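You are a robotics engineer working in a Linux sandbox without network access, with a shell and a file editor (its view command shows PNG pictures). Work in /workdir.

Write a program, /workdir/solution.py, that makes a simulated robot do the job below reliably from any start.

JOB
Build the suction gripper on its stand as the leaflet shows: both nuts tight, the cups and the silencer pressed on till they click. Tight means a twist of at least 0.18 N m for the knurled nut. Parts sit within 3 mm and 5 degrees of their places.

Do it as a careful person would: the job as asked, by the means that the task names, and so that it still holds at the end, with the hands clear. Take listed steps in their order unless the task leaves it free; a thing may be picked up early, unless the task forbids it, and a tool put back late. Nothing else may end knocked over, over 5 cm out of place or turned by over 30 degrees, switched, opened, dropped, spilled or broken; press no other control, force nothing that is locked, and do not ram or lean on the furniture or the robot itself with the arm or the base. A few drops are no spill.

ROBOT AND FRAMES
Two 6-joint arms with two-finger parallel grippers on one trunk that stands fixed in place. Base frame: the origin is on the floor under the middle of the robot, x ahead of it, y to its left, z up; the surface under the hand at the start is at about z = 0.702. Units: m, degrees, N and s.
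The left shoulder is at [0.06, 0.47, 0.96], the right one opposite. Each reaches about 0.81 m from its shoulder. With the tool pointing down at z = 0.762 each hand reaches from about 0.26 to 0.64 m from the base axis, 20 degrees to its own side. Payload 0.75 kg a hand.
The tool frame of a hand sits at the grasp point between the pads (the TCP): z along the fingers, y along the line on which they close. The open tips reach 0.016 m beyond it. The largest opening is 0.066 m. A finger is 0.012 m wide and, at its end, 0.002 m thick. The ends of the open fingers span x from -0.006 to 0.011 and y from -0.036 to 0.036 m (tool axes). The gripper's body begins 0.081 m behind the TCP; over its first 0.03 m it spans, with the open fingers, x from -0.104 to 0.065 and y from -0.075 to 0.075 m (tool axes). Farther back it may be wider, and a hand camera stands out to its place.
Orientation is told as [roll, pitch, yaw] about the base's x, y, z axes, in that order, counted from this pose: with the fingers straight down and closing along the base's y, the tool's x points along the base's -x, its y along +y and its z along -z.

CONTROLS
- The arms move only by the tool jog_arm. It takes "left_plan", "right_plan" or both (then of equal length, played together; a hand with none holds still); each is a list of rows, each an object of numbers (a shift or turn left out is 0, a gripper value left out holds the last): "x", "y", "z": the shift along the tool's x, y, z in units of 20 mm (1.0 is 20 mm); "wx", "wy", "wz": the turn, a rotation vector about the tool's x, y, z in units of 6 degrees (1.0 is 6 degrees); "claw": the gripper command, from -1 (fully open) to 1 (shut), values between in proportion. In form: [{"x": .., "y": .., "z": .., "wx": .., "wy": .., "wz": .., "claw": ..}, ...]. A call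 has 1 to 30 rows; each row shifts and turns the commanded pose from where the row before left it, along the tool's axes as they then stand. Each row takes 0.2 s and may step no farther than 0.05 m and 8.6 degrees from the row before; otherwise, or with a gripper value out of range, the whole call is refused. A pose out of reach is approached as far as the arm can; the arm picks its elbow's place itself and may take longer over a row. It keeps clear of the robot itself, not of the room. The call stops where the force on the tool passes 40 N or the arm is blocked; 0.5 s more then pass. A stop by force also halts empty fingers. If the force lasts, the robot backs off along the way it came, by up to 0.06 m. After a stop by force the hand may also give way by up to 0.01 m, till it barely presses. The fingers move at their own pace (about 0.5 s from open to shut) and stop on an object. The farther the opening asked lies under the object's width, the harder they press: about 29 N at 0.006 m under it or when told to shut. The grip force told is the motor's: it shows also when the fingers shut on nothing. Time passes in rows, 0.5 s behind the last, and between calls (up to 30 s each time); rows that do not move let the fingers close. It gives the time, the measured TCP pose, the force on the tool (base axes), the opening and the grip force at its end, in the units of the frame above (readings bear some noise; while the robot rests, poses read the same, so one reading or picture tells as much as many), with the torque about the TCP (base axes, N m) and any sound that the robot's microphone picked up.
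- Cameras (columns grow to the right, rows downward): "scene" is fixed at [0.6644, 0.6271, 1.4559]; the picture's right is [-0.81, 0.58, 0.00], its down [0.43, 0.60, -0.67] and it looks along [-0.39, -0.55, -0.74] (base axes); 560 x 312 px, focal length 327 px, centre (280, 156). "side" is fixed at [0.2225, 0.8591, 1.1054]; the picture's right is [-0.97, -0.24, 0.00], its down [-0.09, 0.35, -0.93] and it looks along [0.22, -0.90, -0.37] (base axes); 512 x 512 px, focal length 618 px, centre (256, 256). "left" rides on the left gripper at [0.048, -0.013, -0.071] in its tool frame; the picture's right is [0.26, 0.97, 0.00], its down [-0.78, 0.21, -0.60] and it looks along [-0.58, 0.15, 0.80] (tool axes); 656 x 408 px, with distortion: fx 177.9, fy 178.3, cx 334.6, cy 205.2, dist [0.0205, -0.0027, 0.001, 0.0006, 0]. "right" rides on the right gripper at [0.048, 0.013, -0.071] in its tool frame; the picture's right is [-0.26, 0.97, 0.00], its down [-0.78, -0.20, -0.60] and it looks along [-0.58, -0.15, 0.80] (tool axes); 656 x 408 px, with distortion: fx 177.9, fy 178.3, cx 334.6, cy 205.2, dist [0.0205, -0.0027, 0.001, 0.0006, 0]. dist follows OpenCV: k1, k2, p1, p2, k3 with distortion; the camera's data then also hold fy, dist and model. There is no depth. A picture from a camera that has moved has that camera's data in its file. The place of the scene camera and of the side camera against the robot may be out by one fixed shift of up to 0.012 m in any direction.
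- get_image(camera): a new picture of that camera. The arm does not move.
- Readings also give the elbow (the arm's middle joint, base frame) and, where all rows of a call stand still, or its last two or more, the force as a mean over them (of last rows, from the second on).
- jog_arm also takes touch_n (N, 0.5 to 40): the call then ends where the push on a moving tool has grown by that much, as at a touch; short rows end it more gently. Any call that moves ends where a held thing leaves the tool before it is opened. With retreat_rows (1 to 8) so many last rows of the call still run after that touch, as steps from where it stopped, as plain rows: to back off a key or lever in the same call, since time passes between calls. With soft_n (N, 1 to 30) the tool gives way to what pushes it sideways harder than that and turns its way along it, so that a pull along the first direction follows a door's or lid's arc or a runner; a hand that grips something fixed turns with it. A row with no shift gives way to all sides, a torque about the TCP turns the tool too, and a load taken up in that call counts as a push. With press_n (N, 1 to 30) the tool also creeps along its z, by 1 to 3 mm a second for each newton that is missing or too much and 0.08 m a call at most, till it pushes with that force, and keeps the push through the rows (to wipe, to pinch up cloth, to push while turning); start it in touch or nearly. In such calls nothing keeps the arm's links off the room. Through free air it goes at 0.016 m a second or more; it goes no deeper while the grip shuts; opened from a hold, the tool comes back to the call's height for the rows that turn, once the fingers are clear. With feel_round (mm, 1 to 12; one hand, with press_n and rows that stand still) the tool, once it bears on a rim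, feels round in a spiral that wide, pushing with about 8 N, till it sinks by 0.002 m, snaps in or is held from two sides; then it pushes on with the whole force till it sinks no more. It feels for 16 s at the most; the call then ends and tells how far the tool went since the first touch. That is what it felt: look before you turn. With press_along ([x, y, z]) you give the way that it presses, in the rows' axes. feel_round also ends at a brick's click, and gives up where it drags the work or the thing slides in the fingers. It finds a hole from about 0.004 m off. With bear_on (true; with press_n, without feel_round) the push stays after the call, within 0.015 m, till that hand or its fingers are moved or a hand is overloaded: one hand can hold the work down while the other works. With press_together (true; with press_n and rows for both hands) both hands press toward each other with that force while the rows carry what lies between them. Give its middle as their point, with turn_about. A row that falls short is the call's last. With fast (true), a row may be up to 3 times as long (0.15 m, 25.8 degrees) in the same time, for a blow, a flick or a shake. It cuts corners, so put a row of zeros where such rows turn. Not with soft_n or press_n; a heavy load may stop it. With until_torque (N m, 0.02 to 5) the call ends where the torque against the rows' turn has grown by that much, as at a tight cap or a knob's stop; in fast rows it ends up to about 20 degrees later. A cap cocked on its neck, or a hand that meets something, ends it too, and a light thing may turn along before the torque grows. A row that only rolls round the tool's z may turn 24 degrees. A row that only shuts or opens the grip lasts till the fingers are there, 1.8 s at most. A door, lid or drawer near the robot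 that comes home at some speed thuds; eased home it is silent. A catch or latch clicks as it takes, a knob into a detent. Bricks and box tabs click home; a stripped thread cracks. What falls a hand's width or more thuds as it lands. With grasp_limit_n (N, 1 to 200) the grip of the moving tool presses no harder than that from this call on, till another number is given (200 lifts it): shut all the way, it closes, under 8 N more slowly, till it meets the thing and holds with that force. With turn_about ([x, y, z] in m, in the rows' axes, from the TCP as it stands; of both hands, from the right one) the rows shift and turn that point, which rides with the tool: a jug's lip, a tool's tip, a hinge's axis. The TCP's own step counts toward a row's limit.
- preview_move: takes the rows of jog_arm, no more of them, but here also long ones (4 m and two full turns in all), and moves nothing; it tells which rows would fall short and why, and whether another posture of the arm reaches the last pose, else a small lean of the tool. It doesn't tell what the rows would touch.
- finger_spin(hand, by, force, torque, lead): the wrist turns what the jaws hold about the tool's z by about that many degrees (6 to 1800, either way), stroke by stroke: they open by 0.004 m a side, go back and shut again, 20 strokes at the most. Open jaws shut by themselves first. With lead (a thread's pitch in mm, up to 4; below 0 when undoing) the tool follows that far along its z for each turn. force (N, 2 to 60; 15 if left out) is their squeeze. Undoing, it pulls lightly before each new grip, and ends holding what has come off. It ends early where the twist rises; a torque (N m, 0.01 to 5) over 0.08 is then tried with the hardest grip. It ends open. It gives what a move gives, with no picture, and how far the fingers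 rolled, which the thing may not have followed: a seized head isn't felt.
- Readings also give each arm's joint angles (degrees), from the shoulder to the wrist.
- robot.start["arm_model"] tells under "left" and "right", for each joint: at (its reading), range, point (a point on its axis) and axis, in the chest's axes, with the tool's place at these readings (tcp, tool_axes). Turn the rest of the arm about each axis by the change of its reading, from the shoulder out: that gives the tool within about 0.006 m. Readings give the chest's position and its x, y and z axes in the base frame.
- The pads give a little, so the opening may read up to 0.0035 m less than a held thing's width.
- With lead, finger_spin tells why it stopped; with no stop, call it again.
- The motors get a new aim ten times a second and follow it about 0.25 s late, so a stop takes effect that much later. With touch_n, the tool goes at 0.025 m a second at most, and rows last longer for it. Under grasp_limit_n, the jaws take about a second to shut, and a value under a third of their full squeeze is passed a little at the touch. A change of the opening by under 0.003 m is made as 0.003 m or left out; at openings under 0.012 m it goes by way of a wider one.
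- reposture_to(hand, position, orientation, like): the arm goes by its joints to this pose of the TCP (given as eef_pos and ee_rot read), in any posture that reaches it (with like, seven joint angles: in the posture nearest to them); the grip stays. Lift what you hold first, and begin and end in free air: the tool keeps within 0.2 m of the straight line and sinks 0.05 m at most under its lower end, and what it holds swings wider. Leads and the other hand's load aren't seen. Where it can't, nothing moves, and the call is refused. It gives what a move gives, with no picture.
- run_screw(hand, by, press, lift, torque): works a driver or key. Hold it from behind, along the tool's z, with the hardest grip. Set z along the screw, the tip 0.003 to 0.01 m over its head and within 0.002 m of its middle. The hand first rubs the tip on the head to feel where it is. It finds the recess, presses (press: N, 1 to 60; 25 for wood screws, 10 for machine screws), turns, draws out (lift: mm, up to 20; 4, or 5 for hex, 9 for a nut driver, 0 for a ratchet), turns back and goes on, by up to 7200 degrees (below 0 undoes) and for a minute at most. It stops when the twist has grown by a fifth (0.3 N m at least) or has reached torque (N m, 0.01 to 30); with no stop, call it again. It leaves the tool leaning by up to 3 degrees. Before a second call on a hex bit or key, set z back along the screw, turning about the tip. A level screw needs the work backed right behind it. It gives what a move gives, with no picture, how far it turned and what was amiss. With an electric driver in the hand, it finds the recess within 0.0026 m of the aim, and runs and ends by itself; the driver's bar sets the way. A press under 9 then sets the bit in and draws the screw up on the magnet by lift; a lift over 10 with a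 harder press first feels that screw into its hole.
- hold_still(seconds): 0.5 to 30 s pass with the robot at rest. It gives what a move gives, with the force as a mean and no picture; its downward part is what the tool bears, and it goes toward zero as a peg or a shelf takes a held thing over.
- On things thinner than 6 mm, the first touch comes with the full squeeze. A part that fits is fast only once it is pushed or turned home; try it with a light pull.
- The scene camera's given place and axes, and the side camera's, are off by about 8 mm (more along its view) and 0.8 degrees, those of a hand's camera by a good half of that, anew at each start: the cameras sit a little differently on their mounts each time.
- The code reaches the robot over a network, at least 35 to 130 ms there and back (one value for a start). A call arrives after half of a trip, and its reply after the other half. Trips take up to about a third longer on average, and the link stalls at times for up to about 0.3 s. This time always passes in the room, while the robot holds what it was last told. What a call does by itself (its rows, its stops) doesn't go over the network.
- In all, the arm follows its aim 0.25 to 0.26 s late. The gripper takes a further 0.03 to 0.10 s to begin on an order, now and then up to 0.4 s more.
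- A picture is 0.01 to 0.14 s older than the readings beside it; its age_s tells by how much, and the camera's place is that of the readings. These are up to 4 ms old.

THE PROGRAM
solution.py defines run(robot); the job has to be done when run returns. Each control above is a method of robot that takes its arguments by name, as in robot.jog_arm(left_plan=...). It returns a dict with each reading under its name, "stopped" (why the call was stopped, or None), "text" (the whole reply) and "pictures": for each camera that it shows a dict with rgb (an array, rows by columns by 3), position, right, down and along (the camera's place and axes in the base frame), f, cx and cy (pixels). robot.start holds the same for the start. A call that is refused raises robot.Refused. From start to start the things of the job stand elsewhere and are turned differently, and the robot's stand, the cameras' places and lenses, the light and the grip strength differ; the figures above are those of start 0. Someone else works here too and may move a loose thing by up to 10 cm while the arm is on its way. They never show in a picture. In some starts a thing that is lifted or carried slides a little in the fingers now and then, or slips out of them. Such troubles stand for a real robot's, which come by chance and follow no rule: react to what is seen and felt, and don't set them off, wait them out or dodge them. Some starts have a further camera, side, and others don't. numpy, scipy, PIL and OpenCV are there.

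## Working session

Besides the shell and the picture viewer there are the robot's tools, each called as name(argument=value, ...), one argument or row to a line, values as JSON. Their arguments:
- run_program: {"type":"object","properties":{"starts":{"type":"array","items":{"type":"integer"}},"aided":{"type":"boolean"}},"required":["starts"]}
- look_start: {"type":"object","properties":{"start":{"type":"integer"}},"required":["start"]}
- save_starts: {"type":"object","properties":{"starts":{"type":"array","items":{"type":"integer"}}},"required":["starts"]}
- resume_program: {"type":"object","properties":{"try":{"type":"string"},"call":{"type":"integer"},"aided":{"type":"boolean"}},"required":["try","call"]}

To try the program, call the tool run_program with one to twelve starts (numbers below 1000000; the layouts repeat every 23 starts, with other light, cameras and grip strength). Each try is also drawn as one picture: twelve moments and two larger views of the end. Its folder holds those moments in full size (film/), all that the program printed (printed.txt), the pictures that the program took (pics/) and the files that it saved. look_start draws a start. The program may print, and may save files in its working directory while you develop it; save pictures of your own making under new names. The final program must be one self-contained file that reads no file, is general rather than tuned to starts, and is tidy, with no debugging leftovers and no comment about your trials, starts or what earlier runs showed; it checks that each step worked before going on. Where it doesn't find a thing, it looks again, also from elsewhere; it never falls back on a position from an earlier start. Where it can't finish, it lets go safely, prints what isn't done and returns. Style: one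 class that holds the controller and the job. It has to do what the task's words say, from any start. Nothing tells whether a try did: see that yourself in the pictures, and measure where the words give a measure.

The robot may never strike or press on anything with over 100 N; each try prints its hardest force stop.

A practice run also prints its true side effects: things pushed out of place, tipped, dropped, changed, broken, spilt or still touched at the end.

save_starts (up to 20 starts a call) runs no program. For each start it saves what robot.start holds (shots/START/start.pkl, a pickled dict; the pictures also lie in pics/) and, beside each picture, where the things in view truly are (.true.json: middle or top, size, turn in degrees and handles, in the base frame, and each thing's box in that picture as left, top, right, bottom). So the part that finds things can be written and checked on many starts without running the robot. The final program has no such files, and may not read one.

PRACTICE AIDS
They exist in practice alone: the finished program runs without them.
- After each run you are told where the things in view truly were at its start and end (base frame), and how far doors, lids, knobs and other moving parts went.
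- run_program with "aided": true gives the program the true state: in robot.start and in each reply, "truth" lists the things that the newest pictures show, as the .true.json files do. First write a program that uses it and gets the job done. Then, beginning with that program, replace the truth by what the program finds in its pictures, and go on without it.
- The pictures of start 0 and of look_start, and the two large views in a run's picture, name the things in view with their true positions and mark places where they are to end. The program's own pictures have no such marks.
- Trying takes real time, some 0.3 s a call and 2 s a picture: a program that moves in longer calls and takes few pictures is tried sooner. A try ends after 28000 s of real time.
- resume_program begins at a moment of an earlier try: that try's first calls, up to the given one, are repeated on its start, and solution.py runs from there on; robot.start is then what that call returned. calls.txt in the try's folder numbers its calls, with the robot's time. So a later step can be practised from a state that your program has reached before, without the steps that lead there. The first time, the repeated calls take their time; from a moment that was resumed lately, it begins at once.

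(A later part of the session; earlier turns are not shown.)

```bash
cd /workdir; cat src/f_control.py
```

```text
class GripperBuilder:
    """Tracks both arms and all parts from the hand cameras, and builds the gripper."""

    def __init__(self, robot):
        self.robot, self.cov, self.rng, self.floor = robot, np.zeros((0, 0)), np.random.default_rng(0), TABLE + 0.08
        self.arms = [self.make_arm(name, side) for name, side in (('left', 1), ('right', -1))]
        self.seats = [Record(kind=kind, offset=frame(None, np.array(place) * MM), entry=entry * MM, thing=None,
                             proud=0.0, done=False)
                      for kind, place, entry in STEPS]
        self.things = [Record(kind=kind, shape=SHAPES[kind], T=np.eye(4), holder=None, seat=None, lost=True,
                              sure=False, failures=0, slots=self.allot(spread(5, 5)))
                       for kind in (*FIXTURES, *(seat.kind for seat in self.seats))]
        self.stand, self.leaflet, self.manifold = (self.of(kind)[0] for kind in ('stand', 'leaflet', 'manifold'))
        self.current, self.trouble, self.snapped = None, None, False
        self.read(robot.start)
        for arm in self.arms:
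            arm.command = arm.q.copy()
            arm.nominal = arm.mount = inverse(arm.reading) @ camera_pose(robot.start['pictures'][arm.name])

    # ------------------------------------------------------------ what is known, and how well

    def allot(self, cov):
        """Gives six new places in the joint covariance of arms, cameras and things."""
        slots = len(self.cov) + np.arange(6)
        self.cov = np.pad(self.cov, (0, 6))
        self.cov[np.ix_(slots, slots)] = cov
        return slots

    def make_arm(self, name, side):
        start = self.robot.start
        return Record(name=name, side=side, held=None, q=None, claw=-1.0, ajar=WIDEST, parked=False,
                      offset=np.zeros(6), play=np.zeros(6), sag=np.zeros(6),
                      shoulder=np.add(start['chest position'], start['arm_model'][name]['point'][1]),
                      offset_slots=self.allot(np.diag(np.radians([1.2, 0.6, 0.6, 2.5, 2.0, 3.5]) ** 2)),
                      play_slots=self.allot(PLAY), mount_slots=self.allot(spread(4, 0.4)))

    def read(self, reply):
        self.reply = reply
        self.hear(reply)
        for arm in self.arms:
            roll, pitch, yaw = np.radians(reply[arm.name + '_ee_rot'])
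            R = spin(2, yaw) @ spin(1, pitch) @ spin(0, roll) @ DOWNWARD
            arm.width = reply[arm.name + '_grip_width']
            self.note(arm, frame(R, reply[arm.name + '_eef_pos']))

    def hear(self, reply):
        self.snapped |= any(line.startswith('heard') and ('snap' in line or 'click' in line)
                            for line in reply['text'].split('\n'))
        return reply

    def note(self, arm, reading):
        """Takes in a reading of a tool's pose; the farther the arm went, the less its play is known."""
        q = joint_angles(arm.shoulder, reading)
        keep = 1.0 if arm.q is None else np.exp(-norm(q - arm.q) / (40 * DEG))
        arm.q, arm.reading, arm.play = q, reading, arm.play * keep
        self.cov[arm.play_slots] *= keep
        self.cov[:, arm.play_slots] *= keep
        self.cov[np.ix_(arm.play_slots, arm.play_slots)] += PLAY * (1 - keep ** 2)

    def tool(self, arm):
        """Where the tool truly is."""
        return linkage(arm.shoulder, arm.q + arm.offset + arm.play).T

    def joints(self, arm, T):
        """The joint readings at which the tool is truly at a pose."""
        return joint_angles(arm.shoulder, T) - arm.offset - arm.play

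    def of(self, *kinds):
        """The things of some kinds that are not yet built in."""
        return [thing for thing in self.things if thing.kind in kinds and thing.seat is None]

    def seat_pose(self, seat):
        if seat.kind != 'manifold' and self.manifold.seat:
            return self.manifold.T @ seat.offset
        return self.stand.T @ self.seats[0].offset @ (np.eye(4) if seat.kind == 'manifold' else seat.offset)

    def where(self, thing):
        if thing.seat and thing is not self.manifold:
            return shifted(self.seat_pose(thing.seat), UP * thing.seat.proud)
        return thing.T if thing.holder is None else self.tool(thing.holder) @ thing.T

    def squashed(self, arm):
        return arm.held.kind in CUPS and arm.width < arm.held.grasp.width - 4 * MM

    def drawn(self, thing):
        """A thing's pose, with the squash that a cup gets between the fingers."""
        if thing.holder is None or not self.squashed(thing.holder):
            return self.where(thing)
        squash = thing.holder.width / (thing.grasp.width - 1.7 * MM)
        return self.tool(thing.holder) @ np.diag([1, squash, 1, 1]) @ thing.T

    def middle(self, thing):
        return apply(self.where(thing), thing.shape.centre)

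    def bodies(self, *but):
        return [(t.shape, self.where(t)) for t in self.things if not t.lost and all(t is not b for b in but)]

    def obstacles(self, *but):
        return self.bodies(*but) + [(SHAPES['robot'], np.eye(4))]

    def doubt(self, thing, cov):
        self.cov[np.ix_(thing.slots, thing.slots)] += cov

    def reset(self, thing, T, cov, parent=None):
        """Starts a thing's estimate afresh, tied to that of a parent if it sits on one."""
        thing.T, thing.lost = T, False
        self.cov[thing.slots] = self.cov[:, thing.slots] = 0
        if parent is not None:
            carry = lever(np.eye(3), self.middle(thing) - self.middle(parent))
            self.cov[thing.slots] = carry @ self.cov[parent.slots]
            self.cov[:, thing.slots] = self.cov[:, parent.slots] @ carry.T
        self.doubt(thing, cov)

    def sensitivity(self, arm, thing, centre):
        """How each error moves a thing (or with None, the fingers) against an arm's camera."""
        H, tool = np.zeros((6, len(self.cov))), self.tool(arm)
        H[:, arm.mount_slots] = -lever(tool[:3, :3], centre - apply(tool, arm.mount[:3, 3]))
        if thing is not None:
            H[:, thing.slots] = lever(np.eye(3) if thing.holder is None else self.tool(thing.holder)[:3, :3], np.zeros(3))
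            for carrier, sign in ((arm, -1), (thing.holder, 1)):
                if carrier is not None:
                    J = sign * jacobian(carrier.shoulder, carrier.q + carrier.offset, centre)
                    H[:, carrier.offset_slots] += J
                    H[:, carrier.play_slots] += J
        return H

    def absorb(self, H, prior, found):
        """Spreads what a fit has found over everything that is estimated."""
        gain = self.cov @ H.T @ np.linalg.inv(prior)
        self.cov -= gain @ (prior - found.cov) @ gain.T
        self.cov = (self.cov + self.cov.T) / 2
        change = gain @ found.step
        for arm in self.arms:
            arm.offset += change[arm.offset_slots]
            arm.play += change[arm.play_slots]
            arm.mount = twist(change[arm.mount_slots], arm.mount[:3, 3]) @ arm.mount
        for thing in self.things:
            thing.T = twist(change[thing.slots], apply(thing.T, thing.shape.centre)) @ thing.T

    # ------------------------------------------------------------ looking

    def snap(self, arm, picture=None):
        picture = picture or self.hear(self.robot.get_image(camera=arm.name))['pictures'][arm.name]
        self.note(arm, camera_pose(picture) @ inverse(arm.nominal))
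        view = make_view(picture, None)
        view.arm, view.reading, view.width = arm, arm.reading, arm.width
        return self.aim(view)

    def aim(self, view):
        """Gives a view the best estimate of its camera's pose, for the reading noted last."""
        arm = view.arm
        view.T = self.tool(arm) @ arm.mount
        view.blinds = [(s, inverse(arm.mount) @ T) for s, T in fingers(view.width)]
        return view

    def track(self, view, thing):
        """Fits a thing (the manifold with all that is on it) in a view; if it is there, that improves all estimates."""
        group = [t for t in self.things if t is thing or (thing is self.manifold and t.seat)]
        centre = self.middle(thing)
        H = self.sensitivity(view.arm, thing, centre)
        prior = H @ self.cov @ H.T + spread(0.15, 0.1)
        found = fit(view, [(t.shape, self.drawn(t)) for t in group], self.bodies(*group), centre, prior)
        good = (found.count >= 20 and found.share >= 0.62 and found.merit > 0.25 * found.count
                and found.step @ np.linalg.solve(prior, found.step) < 40)
        if found.edges or thing.holder: print('      %s%s %.2f/%d q%.2f' % (thing.kind, '' if good else ' BAD', found.share, found.count, found.merit / max(found.count, 1)), np.round(found.step * SC, 1))  #DEV
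        if good:
            self.absorb(H, prior, found)
            self.aim(view)
        return good

    def calibrate(self, view):
        """Finds how a camera sits on its mount from the fingers in its picture."""
        arm, tool = view.arm, self.tool(view.arm)
        H = self.sensitivity(arm, None, view.T[:3, 3])
        prior = H @ self.cov @ H.T + spread(0.1, 0.05)
        view.blinds = []
        found = fit(view, [(s, tool @ T) for s, T in fingers(arm.width)], [], view.T[:3, 3], prior)
        if found.share > 0.75:
            self.absorb(H, prior, found)
        self.aim(view)
        return found.share > 0.75

    # ------------------------------------------------------------ moving

    def jog(self, arm, commands, **options):
        """Sends joint commands as rows, up to thirty a call; tells whether all of them ran."""
        commands = [q for a, b in zip([arm.command, *commands], commands) for q in steps_between(arm.shoulder, a, b, 0.048, 8.4 * DEG)]
        for first in range(0, len(commands), 30):
            path = linkage(arm.shoulder, np.array([arm.command, *commands[first:first + 30]])).T
            rows = [dict(row_between(A, B), claw=arm.claw) for A, B in zip(path, path[1:])]
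            self.read(self.robot.jog_arm(**{arm.name + '_plan': rows}, **options))
            halted = self.reply['stopped'] or 'out of reach' in self.reply['text']
            arm.command = arm.q.copy() if halted else np.array(commands[first:first + 30][-1])
            if arm.held and (arm.width < 5 * MM or 'left the tool' in (self.reply['stopped'] or '')):
                self.drop(arm).lost = True
                raise RuntimeError('a part slipped out of the fingers')
            if halted:
                return False
        return True

    def drop(self, arm):
        """Notes that a hand no longer holds its part, and gives that part."""
        thing, T = arm.held, self.where(arm.held)
        arm.held, thing.holder, thing.sure = None, None, False
        self.reset(thing, T, spread(2.5, 3))
        return thing

    def slack(self, arm):
        """How far each joint's command leads it within its friction."""
        return np.clip(arm.command - arm.q - arm.sag, -DEAD_BAND, DEAD_BAND)

    def commands(self, arm, waypoints, pace):
        """The rows of joint commands that take the readings through waypoints, and the slack they end with."""
        here, last, slack, rows = arm.q, arm.command, self.slack(arm), []
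        for q in waypoints:
            slack += (np.sign(q - here) * DEAD_BAND - slack) * np.clip(np.abs(q - here) / (0.08 * DEG) - 0.3, 0, 1)
            rows += steps_between(arm.shoulder, last, q + arm.sag + slack, pace)
            here, last = q, rows[-1]
        return rows, slack

    def follow(self, arm, waypoints, pace=0.04, free=True):
        """Takes the joint readings through waypoints; in free air, learns how far the joints sag."""
        rows, slack = self.commands(arm, waypoints, pace)
        done = self.jog(arm, rows)
        if free:
            if not done:
                raise RuntimeError('the arm was stopped on its way')
            trust = np.where(DEAD_BAND > 0, np.abs(slack) > 0.9 * DEAD_BAND, 0.4)
            arm.sag = np.clip(arm.sag + trust * (arm.command - arm.q - slack - arm.sag), -2.5 * DEG, 2.5 * DEG)
        return done

    def line(self, arm, goal, pace=0.02, free=True):
        """Moves the tool straight to a pose."""
        start = self.tool(arm)
        step = difference(goal, start)
        count = int(max(norm(step[:3]) / min(pace, 0.02), norm(step[3:]) / (7 * DEG))) + 1
        poses = np.array([twist(step * k / count, start[:3, 3]) @ start for k in range(1, count + 1)])
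        return self.follow(arm, self.joints(arm, poses), pace * 2, free)

    def correction(self, arm, goal, point):
        """The joint readings that best bring a point of the tool to a near pose, without turning stiff joints back."""
        motion = goal @ inverse(self.tool(arm))
        weights = 1 / np.array([0.3 * MM, 0.3 * MM, 0.8 * MM, 0.7 * DEG, 0.7 * DEG, 0.5 * DEG])
        miss = weights * np.r_[apply(motion, point) - point, rotvec(motion[:3, :3])]
        J = weights[:, None] * jacobian(arm.shoulder, arm.q + arm.offset, point)
        leaning, options = self.slack(arm)[:3] / DEAD_BAND[:3], []
        for used in product((0, 1), repeat=3):
            step = np.linalg.lstsq(J * (*used, 1, 1, 1), miss, rcond=1e-6)[0]
            options.append((norm(J @ step - miss) ** 2 + (3.5 - 3 * np.sign(step[:3]) * leaning) @ used, step))
        return arm.q + min(options, key=lambda option: option[0])[1]

    def nudge(self, arm, step, pace=0.004):
        """Adds to the joint commands as they stand."""
        return self.jog(arm, steps_between(arm.shoulder, arm.command, arm.command + step, pace))

    def grip(self, arm, opening, **options):
        arm.claw = float(np.clip(1 - 2 * opening / WIDEST, -1, 1))
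        self.jog(arm, [arm.command], **options)
```

```bash
cd /workdir; cat src/h_find.py; cat src/c_models.py
```

```text
    # ------------------------------------------------------------ finding things

    def look(self, arm):
        """Takes a picture and tracks the held part and the large, well-known things in it."""
        view = self.snap(arm)
        if arm.held:
            self.doubt(arm.held, spread(np.array([0.3, 0.05, 0.3]), np.array([0.2, 1, 0.2])))
            view.held = self.track(view, arm.held)
            if not view.held:
                self.doubt(arm.held, spread(np.array([5, 0.5, 5]), np.array([1.5, 10, 1.5])))
                view.held = self.track(view, arm.held)
        for thing in [self.manifold, *self.of('keeper'), *([] if self.manifold.seat else [self.stand])]:
            if not thing.lost and thing.holder is None and norm(self.middle(thing) - view.T[:3, 3]) < 0.35:
                self.track(view, thing)
        return view

    def glance(self, point, back, sides=(), arms=None):
        """Looks at a point from close by, with a free line of sight and away from the sides already seen."""
        tilts, headings, backs = (a.ravel() for a in np.meshgrid(
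            np.radians([-15, 0, 15, 30, 45]), np.arange(24) * 15 * DEG, back + np.array([0, 0.04, 0.09, 0.16])))
        poses = pointing(point, headings, tilts) @ frame(None, np.c_[0 * backs - 0.012, 0 * backs, -backs])
        around = [(s, T) for s, T in self.bodies() if distance(s, apply(inverse(T), point[None]))[0] > 0]
        best = None
        for arm in arms or self.arms:
            q = self.joints(arm, poses)
            able = np.flatnonzero(leeway(q) > 3 * DEG)
            able = able[clearance(poses[able], self.load(arm), self.obstacles(), floor=self.floor) > 0.008] if len(able) else able
            if len(able):
                eyes = apply(poses[able], arm.mount[None, :3, 3])[:, 0]
                costs = (np.abs(q[able] - arm.q) @ (1, 1, 1, 0.3, 0.3, 0.3) * 0.5 + 1.5 * arm.parked + 30 * backs[able]
                         + 2 * tilts[able] ** 2 + 6 * hidden(Record(T=frame(None, point)), eyes, around)
                         + sum(4 * np.exp(-(norm(unit(eyes - point) - side) / 0.5) ** 2) for side in sides))
                if best is None or costs.min() < best[0]:
                    best = costs.min(), arm, poses[able[costs.argmin()]]
        if best is None:
            return []
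        self.travel(*best[1:])
        return [self.look(best[1])]

    def circle(self, point, count=3, back=0.06, arms=None):
        """Views of a point from several sides."""
        views = []
        for _ in range(count):
            views += self.glance(point, back, [unit(view.T[:3, 3] - point) for view in views], arms)
        return views

    def best_plate(self, views, kinds, foot, others):
        """The kind and pose of the level plate that views show best."""
        best, s, plates = Record(merit=0.0, quality=0.0), SHAPES[kinds[0]], [body for body in others if body[0].blocks]
        for view in views:
            guesses = [T for T in plate_guesses(view, s, foot, 12) if self.on_table(apply(T, s.points), 0.01).all()
                       and clearance(T[None], np.r_[s.centre, 0][None], plates, floor=0)[0] > 0.015]
            guesses = [(fit(view, [(s, T)], others, apply(T, s.centre), flat(5, 2, 3)), T) for T in guesses[:4]]
            for guess, T in sorted(guesses, key=lambda pair: -pair[0].merit)[:1]:
                T, centre = guess.motion @ T, apply(T, s.centre)
                some = sorted(views, key=lambda other: norm(other.T[:3, 3] - centre) * (other is not view))[:5]
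                for kind in kinds if guess.merit > 20 else ():
                    found = fit_views(some, SHAPES[kind], shifted(T, UP * (foot - T[2, 3])), flat(4, 2, 2), others)
                    found.merit *= np.exp(-((found.T[2, 3] - foot) / (5 * MM)) ** 2)
                    print('    plate', kind, 'q %.2f m %.0f' % (found.quality, found.merit), found.T[:3, 3] * 1e3)  #DEV
                    if found.merit > best.merit:
                        best, best.kind = found, kind
            if best.quality > 0.55 and best.merit > 250:
                break
        return best if best.quality > 0.45 and best.merit > 70 else None

    def on_table(self, points, slack=0.0):
        """Which points lie over the table and not behind the leaflet."""
        across, behind = apply(inverse(self.leaflet.T), points)[:, :2].T
        return ((np.abs(points[:, 0] - self.stand.T[0, 3]) < 0.205 + slack) & (np.abs(points[:, 1]) < 0.62)
                & ((np.abs(across) > 0.21) | (behind < slack)))

    def take_bearings(self):
        """Calibrates the hand cameras on the fingers, finds the stand and the leaflet, and calibrates the arms."""
        views = [self.snap(arm, self.robot.start['pictures'][arm.name]) for arm in self.arms]
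        for view in views:
            self.calibrate(view)
            self.grip(view.arm, 0.04)
            self.calibrate(self.snap(view.arm))
            self.grip(view.arm, WIDEST)
        for arm, x, y in product(self.arms[::-1], (0.44, 0.38, 0.48), (0.05, 0.13)):
            pose = pointing((x, arm.side * y, 0.93), 0, 15 * DEG)
            if self.stand.lost and leeway(self.joints(arm, pose)) > 2 * DEG:
                self.travel(arm, pose)
                views.append(self.snap(arm))
                self.find_stand(views[-1])
        if self.stand.lost:
            raise RuntimeError('the stand was not found')
        self.reset(self.leaflet, self.stand.T @ frame(None, (0, 0.11, 0)), flat(8, 1, 2))
        for arm in self.arms[::-1]:
            views += self.circle(apply(self.stand.T, (-0.02 * arm.side, 0, 0.03)), 4, 0.1, [arm])
        self.review(views, [])
        trials = [fit_views(views, self.leaflet.shape, self.stand.T @ frame(None, (x, 0.12, 0)),
                            flat(np.array([8, 15]), 0.5, 1.5), []) for x in np.arange(-0.06, 0.08, 0.03)]
        self.leaflet.T = max(trials, key=lambda found: found.merit).T
        print('  stand', self.stand.T[:3, 3] * 1e3, 'leaflet', (inverse(self.stand.T) @ self.leaflet.T)[:3, 3] * 1e3, [int(t.merit) for t in trials], [a.offset / DEG for a in self.arms])  #DEV
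        return views

    def find_stand(self, view):
        stand, finds = self.stand, []
        for stand.T in plate_guesses(view, stand.shape, TABLE):
            self.reset(stand, stand.T, flat(4, 0.3, 2))
            H = self.sensitivity(view.arm, stand, self.middle(stand))
            found = fit(view, [(stand.shape, stand.T)], [], self.middle(stand), H @ self.cov @ H.T + spread(0.15, 0.1))
            finds.append((found, stand.T))
        print('  stand?', [(round(f.share, 2), f.count, int(f.merit)) for f, _ in finds])  #DEV
        found, T = max(finds, key=lambda pair: pair[0].merit)
        self.reset(stand, T, flat(12, 0.3, 4))
        stand.lost = not (found.merit > 90 and found.share > 0.72 and self.track(view, stand))

    def review(self, views, things):
        """Goes through earlier views again with the present calibration, and tracks things in them."""
        for view in views:
            self.note(view.arm, view.reading)
            self.aim(view)
            for thing in things:
                if norm(self.middle(thing) - view.T[:3, 3]) < 0.3:
                    self.track(view, thing)
        self.read(self.reply)

    def sweep(self):
        """Views of the whole table."""
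        x, views = self.stand.T[0, 3], []
        for arm in sorted(self.arms, key=lambda arm: arm.parked):
            for k, y in enumerate(np.arange(0.03, 0.55, 0.115) * arm.side):
                spots = np.array([(x + ahead, y, TABLE) for ahead in (-0.13, -0.02, 0.09)[::(-1) ** k]])
                for spot in spots[self.on_table(spots, -0.03)]:
                    views += self.glance(spot, 0.11, [unit(view.T[:3, 3] - spot) for view in views[-1:]], [arm])
        return views

    def take_stock(self, views, kinds):
        """Drops the loose things that views should show but don't, then looks for them and for missing kinds."""
        for thing in self.of('rack', 'board', *GRASPS):
            others = self.bodies(thing)
            some = [] if thing.lost or thing.holder else showing(views, self.middle(thing), others, 0.25)[:3]
            if len(some) > 1 and fit_views(some, thing.shape, thing.T, spread(2, 3), others).quality < 0.2:
                print('  GONE', thing.kind, self.middle(thing) * 1e3)  #DEV
                thing.lost, kinds = True, [*kinds, thing.kind]
        self.find_plates(views, kinds)
        for view in views:
            view.blind = covered(view, [(s, view.T @ T) for s, T in view.blinds])
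        for kind in (*HUES, *RINGS):
            if kind in kinds:
                self.find_parts(views, kind)

    def find_plates(self, views, wanted):
        near = sorted(views, key=lambda view: view.T[2, 3])
        for kinds, foot in ((('manifold',), 0), (('keeper',), 0.014), (('keeper',), 0), *[(('rack', 'board'), 0)] * 2):
            missing = {thing.kind: thing for thing in self.of(*kinds) if thing.lost and thing.kind in wanted}
            found = missing and self.best_plate(near, list(missing), TABLE + foot, self.bodies())
            if found:
                thing, thing.sure = missing[found.kind], True
                self.reset(thing, found.T, flat(4, 1.5, 1.5))
                if found.kind in PLATES:
                    self.review(views, [thing])
                if foot and self.of('feet')[0].lost:
                    self.reset(self.of('feet')[0], shifted(thing.T, -UP * foot), spread(2, 1))
                print('  found', thing.kind, self.middle(thing) * 1e3, np.arctan2(thing.T[1, 0], thing.T[0, 0]) / DEG)  #DEV

    def find_parts(self, views, kind):
        """Tries the places where views agree on a hint, and looks closer where the answer is doubtful."""
        missing = [thing for thing in self.of(kind) if thing.lost]
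        if not missing:
            return
        grid = np.stack(np.meshgrid(np.arange(0.15, 0.8, 0.004), np.arange(-0.62, 0.62, 0.004), TABLE), -1).reshape(-1, 3)
        places = grid[self.on_table(grid)][:, None] + np.outer([8, 17, 27, 38, 50, 64, 80], UP) * MM
        gaps, scores = np.ones(places.shape[:2]), None
        for s, T in self.bodies():
            near = norm(places - apply(T, s.centre)) < s.radius + 0.03
            gaps[near] = np.minimum(gaps[near], distance(s, apply(inverse(T), places[near])))
        free = (gaps > 2 * MM) & ((places[..., 2] < TABLE + 0.055) | (gaps < 0.025))
        for _ in range(len(missing) + (10 if kind in RINGS else 4)):
            bodies = self.bodies()
            scores = hints(views, kind, places, bodies) if scores is None else scores
            at = np.unravel_index((scores * free).argmax(), free.shape)
            if not missing or not (scores * free)[at] > 0.03:
                break
            free &= norm((places - places[at]) * (1, 1, 0.6)) > 0.015
            some = showing(views, places[at] + 4 * MM * UP, [body for body in bodies if body[0].blocks], 0.35)[:4]
            found = identify(some, kind, places[at], bodies) if some else Record(quality=0.0)
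            close = len(showing(some, places[at] + 4 * MM * UP, [], 0.16)) > 1
            if some: print('    %s hint %.2f' % (kind, scores[at]), places[at] * 1e3, len(some), close, 'q %.2f m %.0f' % (found.quality, found.merit), apply(found.T, SHAPES[kind].centre) * 1e3, 'tilt %.0f' % (np.arccos(found.T[2, 2]) / DEG))  #DEV
            if not close and 0.2 < found.quality and (found.quality < 0.6 or len(some) < 3):
                point, close = apply(found.T, SHAPES[kind].centre), True
                found = identify(self.circle(point) + some[:1], kind, point, self.bodies())
                print('      closer q %.2f m %.0f' % (found.quality, found.merit), apply(found.T, SHAPES[kind].centre) * 1e3, 'tilt %.0f' % (np.arccos(found.T[2, 2]) / DEG))  #DEV
            if found.quality > (0.6 if kind == 'spacer' else 0.45):
                thing, scores = missing.pop(0), None
                thing.sure = close or found.T[2, 2] > 0.99
                self.reset(thing, found.T, spread(2, 4))
                print('  found', kind, self.middle(thing) * 1e3, 'axis', found.T[:3, 2], 'q %.2f' % found.quality)  #DEV

    def seek(self, thing):
        """Finds a part anew: where it was last, then round about, then all over the table."""
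        place = self.middle(thing)
        place[2] = min(place[2], TABLE + 0.03 + 0.03 * (norm(place[:2] - self.stand.T[:2, 3]) < 0.12))
        thing.lost = True
        ring = place + np.array([(x, y, 0) for x, y in ((-0.07, 0.07), (0.05, 0.07), (0.05, -0.07), (-0.07, -0.07))])
        views = []
        for stage in range(0 if self.on_table(place[None], 0.05)[0] else 2, 3):
            if thing.lost:
                print('  seek', thing.kind, 'stage', stage, place * 1e3)  #DEV
                views += (self.circle(place) if stage == 0 else self.sweep() if stage == 2 else
                          [view for spot in ring for view in self.glance(spot, 0.09)])
                self.take_stock(views, [thing.kind])
        if thing.lost:
            raise RuntimeError(f'a part ({thing.kind}) was not found')


STEM_SEATS = [(x, y) for y in (17, -17) for x in (-50, 0, 50)]
STUDS = (-90, 90)
PORT = 128
CUPS = {'green': (-50, 12, 'green'), 'red': (0, 15, 'red'), 'orange': (50, 10.5, 'brass')}
CUP_GRIP = 6.0
LYING_TILTS = {'stem': 95.5, 'silencer': 91, 'green': 87, 'red': 87, 'orange': 87, 'nut': 90, 'spacer': 90}
MOST_TRIES = 18
PITCH, THREAD = 1 * MM, 6.2 * MM
TIGHT, WRIST_FRICTION, SHORT_STROKE = 0.22, 0.09, 24 * DEG
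SKEWS, JERK = (0, 25 * DEG, -25 * DEG), 45 * DEG
RINGS = ('nut', 'spacer')
PLATES = ('manifold', 'keeper')
FIXTURES = ('stand', 'leaflet', 'rack', 'board', 'feet')
HUES = {'red': 1, 'orange': 24.5, 'stem': 38, 'silencer': 51.5, 'green': 131}

# The leaflet's steps: a kind of part, its place on the manifold (the manifold's own is on the stand),
# and how far above that place it first meets its mate.
STEPS = [('manifold', (0, 0, 30), 16.5),
         *[('stem', (x, y, 4), 18) for x, y in STEM_SEATS],
         *[('spacer', (x, 0, 22), 31.5) for x in STUDS],
         ('keeper', (0, 0, 36), 31.3),
         *[('nut', (x, 0, 44), 9.5) for x in STUDS],
         *[(kind, (x, y, 67.3), 10.3) for y in (17, -17) for kind, (x, _, _) in CUPS.items()],
         ('silencer', (PORT, 0, 8), 14)]


def cup(lip, paint):
    profile = [(0, 7.8), (10.6, 8), (14.6, lip - 1), (18.6, lip - 3.8), (22.2, lip - 1), (26.5, lip - 3.8), (32, lip)]
    return shape(lathe(profile, paint, creases=(6,)), hole(0, 0, 0, 8.3, -1), hole(0, 0, 27, 5.6, 1, 'throat'))


def make_shapes():
    stem = [(0, 4.9), (1.5, 6), (18, 6), (18, 9), (32, 9), (32, 6), (63.3, 6), (63.3, 4), (72, 4), (74, 2.7)]
    return {
        **{kind: cup(lip, paint) for kind, (_, lip, paint) in CUPS.items()},
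        'stem': shape(lathe(stem, 'brass', creases=(4,), step=1.5), hole(0, 0, 74, 3.5)),
        'spacer': shape(lathe([(0, 9), (14, 9)], 'dark'), hole(0, 0, 14, 6.6), hole(0, 0, 0, 6.6, -1)),
        'nut': shape(lathe([(0, 11.7), (1, 12.8), (13, 12.8), (14, 11.7)], 'metal', creases=(0, 3), step=2),
                     *[hole(0, 0, 14, 6.2), hole(0, 0, 0, 6.2, -1)] * 3),
        'silencer': shape(lathe([(0, 3.9), (1.5, 4.9), (14, 4.9), (14, 8.4), (18, 8.4)], 'dark'),
                          lathe([(18, 8.1), (45.5, 8.1), (47, 7.5)], 'brass')),
        'manifold': shape(box((-104.8, 144.8), (-27.8, 27.8), (0.5, 22), 'blue', True),
                          *[lathe([(22, 3), (53.5, 3)], 'none', x) for x in STUDS],
                          *[hole(x, y, 22, 12.15) for x, y in STEM_SEATS],
                          hole(25, 0, 22, 10), hole(-25, 0, 22, 8.15), hole(PORT, 0, 22, 9.8)),
        'keeper': shape(box((-105, 105), (-28, 28), (0, 8), 'metal', True),
                        *[hole(x, y, 8, 13) for x, y in STEM_SEATS], *[hole(x, 0, 8, 7) for x in STUDS]),
        'stand': shape(box((-110, 150), (-50, 50), (0, 10), 'dark', True),
                       *[box((x - 12, x + 12), (-22, 22), (10, 30), 'metal', True, 4) for x in (-90, 125)],
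                       *[box((x - 10, x + 10), (-12, 12), (0, 4), 'dark', step=4) for x in (-120, 160)],
                       lathe([(10, 45), (20, 45), (20, 41.5), (30, 41.5)], 'metal', creases=(1, 3), step=4),
                       lathe([(30, 5), (46, 5)], 'metal', 25, creases=(1,)),
                       lathe([(30, 4), (46, 4)], 'metal', -25, creases=(1,))),
        'leaflet': shape(block([(x, y + 0.49 * up, 0.87 * up) for x in (-210, 210) for y in (0, 3) for up in (4, 301)],
                               'metal', step=8)),
        'feet': shape(*[box((x - 7, x + 7), (-29, 29), (0, 14), 'dark') for x in (-69, 69)]),
        'rack': shape(box((-122, 122), (-44, 44), (0, 24), 'metal', True)),
        'board': shape(box((-122, 122), (-44, 44), (0, 16), 'metal', True),
                       *[lathe([(16, 3), (22, 3)], 'none', x, y) for x in range(-100, 101, 50) for y in (-24, 24)]),
        'robot': shape(box((0, 190), (-700, 700), (600, 860), 'none', step=200),
                       box((0, 161), (-700, 700), (600, 930), 'none', step=200)),
    }


SHAPES = make_shapes()


def finger(side):
    """One finger with its knuckle, in tool axes, with the edge of its tip on the plane y = 0."""
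    corners = [(-25.3, 6.7, -50), (-1.2, 0, 16), (-23.3, 30.9, -50), (-1.2, 1.9, 16),
               (21.7, 6.7, -50), (8.6, 0, 16), (21.7, 30.9, -50), (8.6, 1.9, 16)]
    return shape(block(np.array(corners) * [1, side, 1], 'dark', step=1.5),
                 box((-27, 33), (3 * side, 34 * side), (-85, -48), 'none'))


FINGERS = {side: finger(side) for side in (1, -1)}


def fingers(opening):
    return [(FINGERS[side], frame(None, (0, side * opening / 2, 0))) for side in (1, -1)]
```

resume_program(
  try="017_start3",
  call=536,
  aided=true,
)

```text
start 3: the program ran to its end; ended at 2045 s after 847 calls; force stops 1, the hardest at 45 N; side effects: sg cup0 is still touched; picture: runs/020_start3/film.png
truly, at the start (base frame, m): gripper manifold middle [0.456, 0.22, 0.729], turned -4.0 degrees; keeper plate middle [0.489, -0.216, 0.72], turned 2.0 degrees; suction stem middle [0.356, 0.367, 0.745], turned -96.0 degrees; suction stem middle [0.351, 0.319, 0.745], turned -96.0 degrees; suction stem middle [0.406, 0.362, 0.745], turned -96.0 degrees; suction stem middle [0.401, 0.314, 0.745], turned -96.0 degrees; suction stem middle [0.456, 0.357, 0.745], turned -96.0 degrees; suction stem middle [0.451, 0.309, 0.745], turned -96.0 degrees; spacer middle [0.506, 0.351, 0.733], turned -96.0 degrees; spacer middle [0.501, 0.304, 0.733], turned -96.0 degrees; green suction cup middle [0.357, -0.009, 0.713], turned 157.0 degrees; green suction cup middle [0.551, -0.16, 0.718], turned -65.0 degrees; red suction cup middle [0.394, -0.082, 0.718], turned 19.0 degrees; red suction cup middle [0.316, -0.087, 0.718], turned 50.0 degrees; orange suction cup middle [0.441, -0.105, 0.716], turned 170.0 degrees; orange suction cup middle [0.52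, -0.059, 0.722], turned 60.0 degrees
truly, at the end (base frame, m): gripper manifold middle [0.505, 0.0, 0.759], turned -90.0 degrees; keeper plate middle [0.505, 0.02, 0.772], turned 90.0 degrees; suction stem middle [0.489, -0.03, 0.773], turned 140.0 degrees; suction stem middle [0.523, -0.03, 0.773], turned 138.0 degrees; suction stem middle [0.522, 0.07, 0.773], turned 120.0 degrees; suction stem middle [0.488, 0.07, 0.773], turned 149.0 degrees; suction stem middle [0.522, 0.02, 0.773], turned 136.0 degrees; suction stem middle [0.488, 0.02, 0.773], turned -179.0 degrees; spacer middle [0.506, -0.07, 0.761], turned 111.0 degrees; green suction cup middle [0.522, 0.062, 0.864], turned -166.0 degrees; green suction cup middle [0.551, -0.16, 0.718], turned -65.0 degrees; red suction cup middle [0.394, -0.082, 0.718], turned 19.0 degrees; red suction cup middle [0.522, 0.02, 0.816], turned -26.0 degrees; orange suction cup middle [0.441, -0.105, 0.716], turned 170.0 degrees; orange suction cup middle [0.355, -0.14, 0.712], turned -138.0 degrees; knurled nut middle [0.505, 0.11, 0.783], turned -141.0 degrees
calls 1383 real 1818 cpu 20
```

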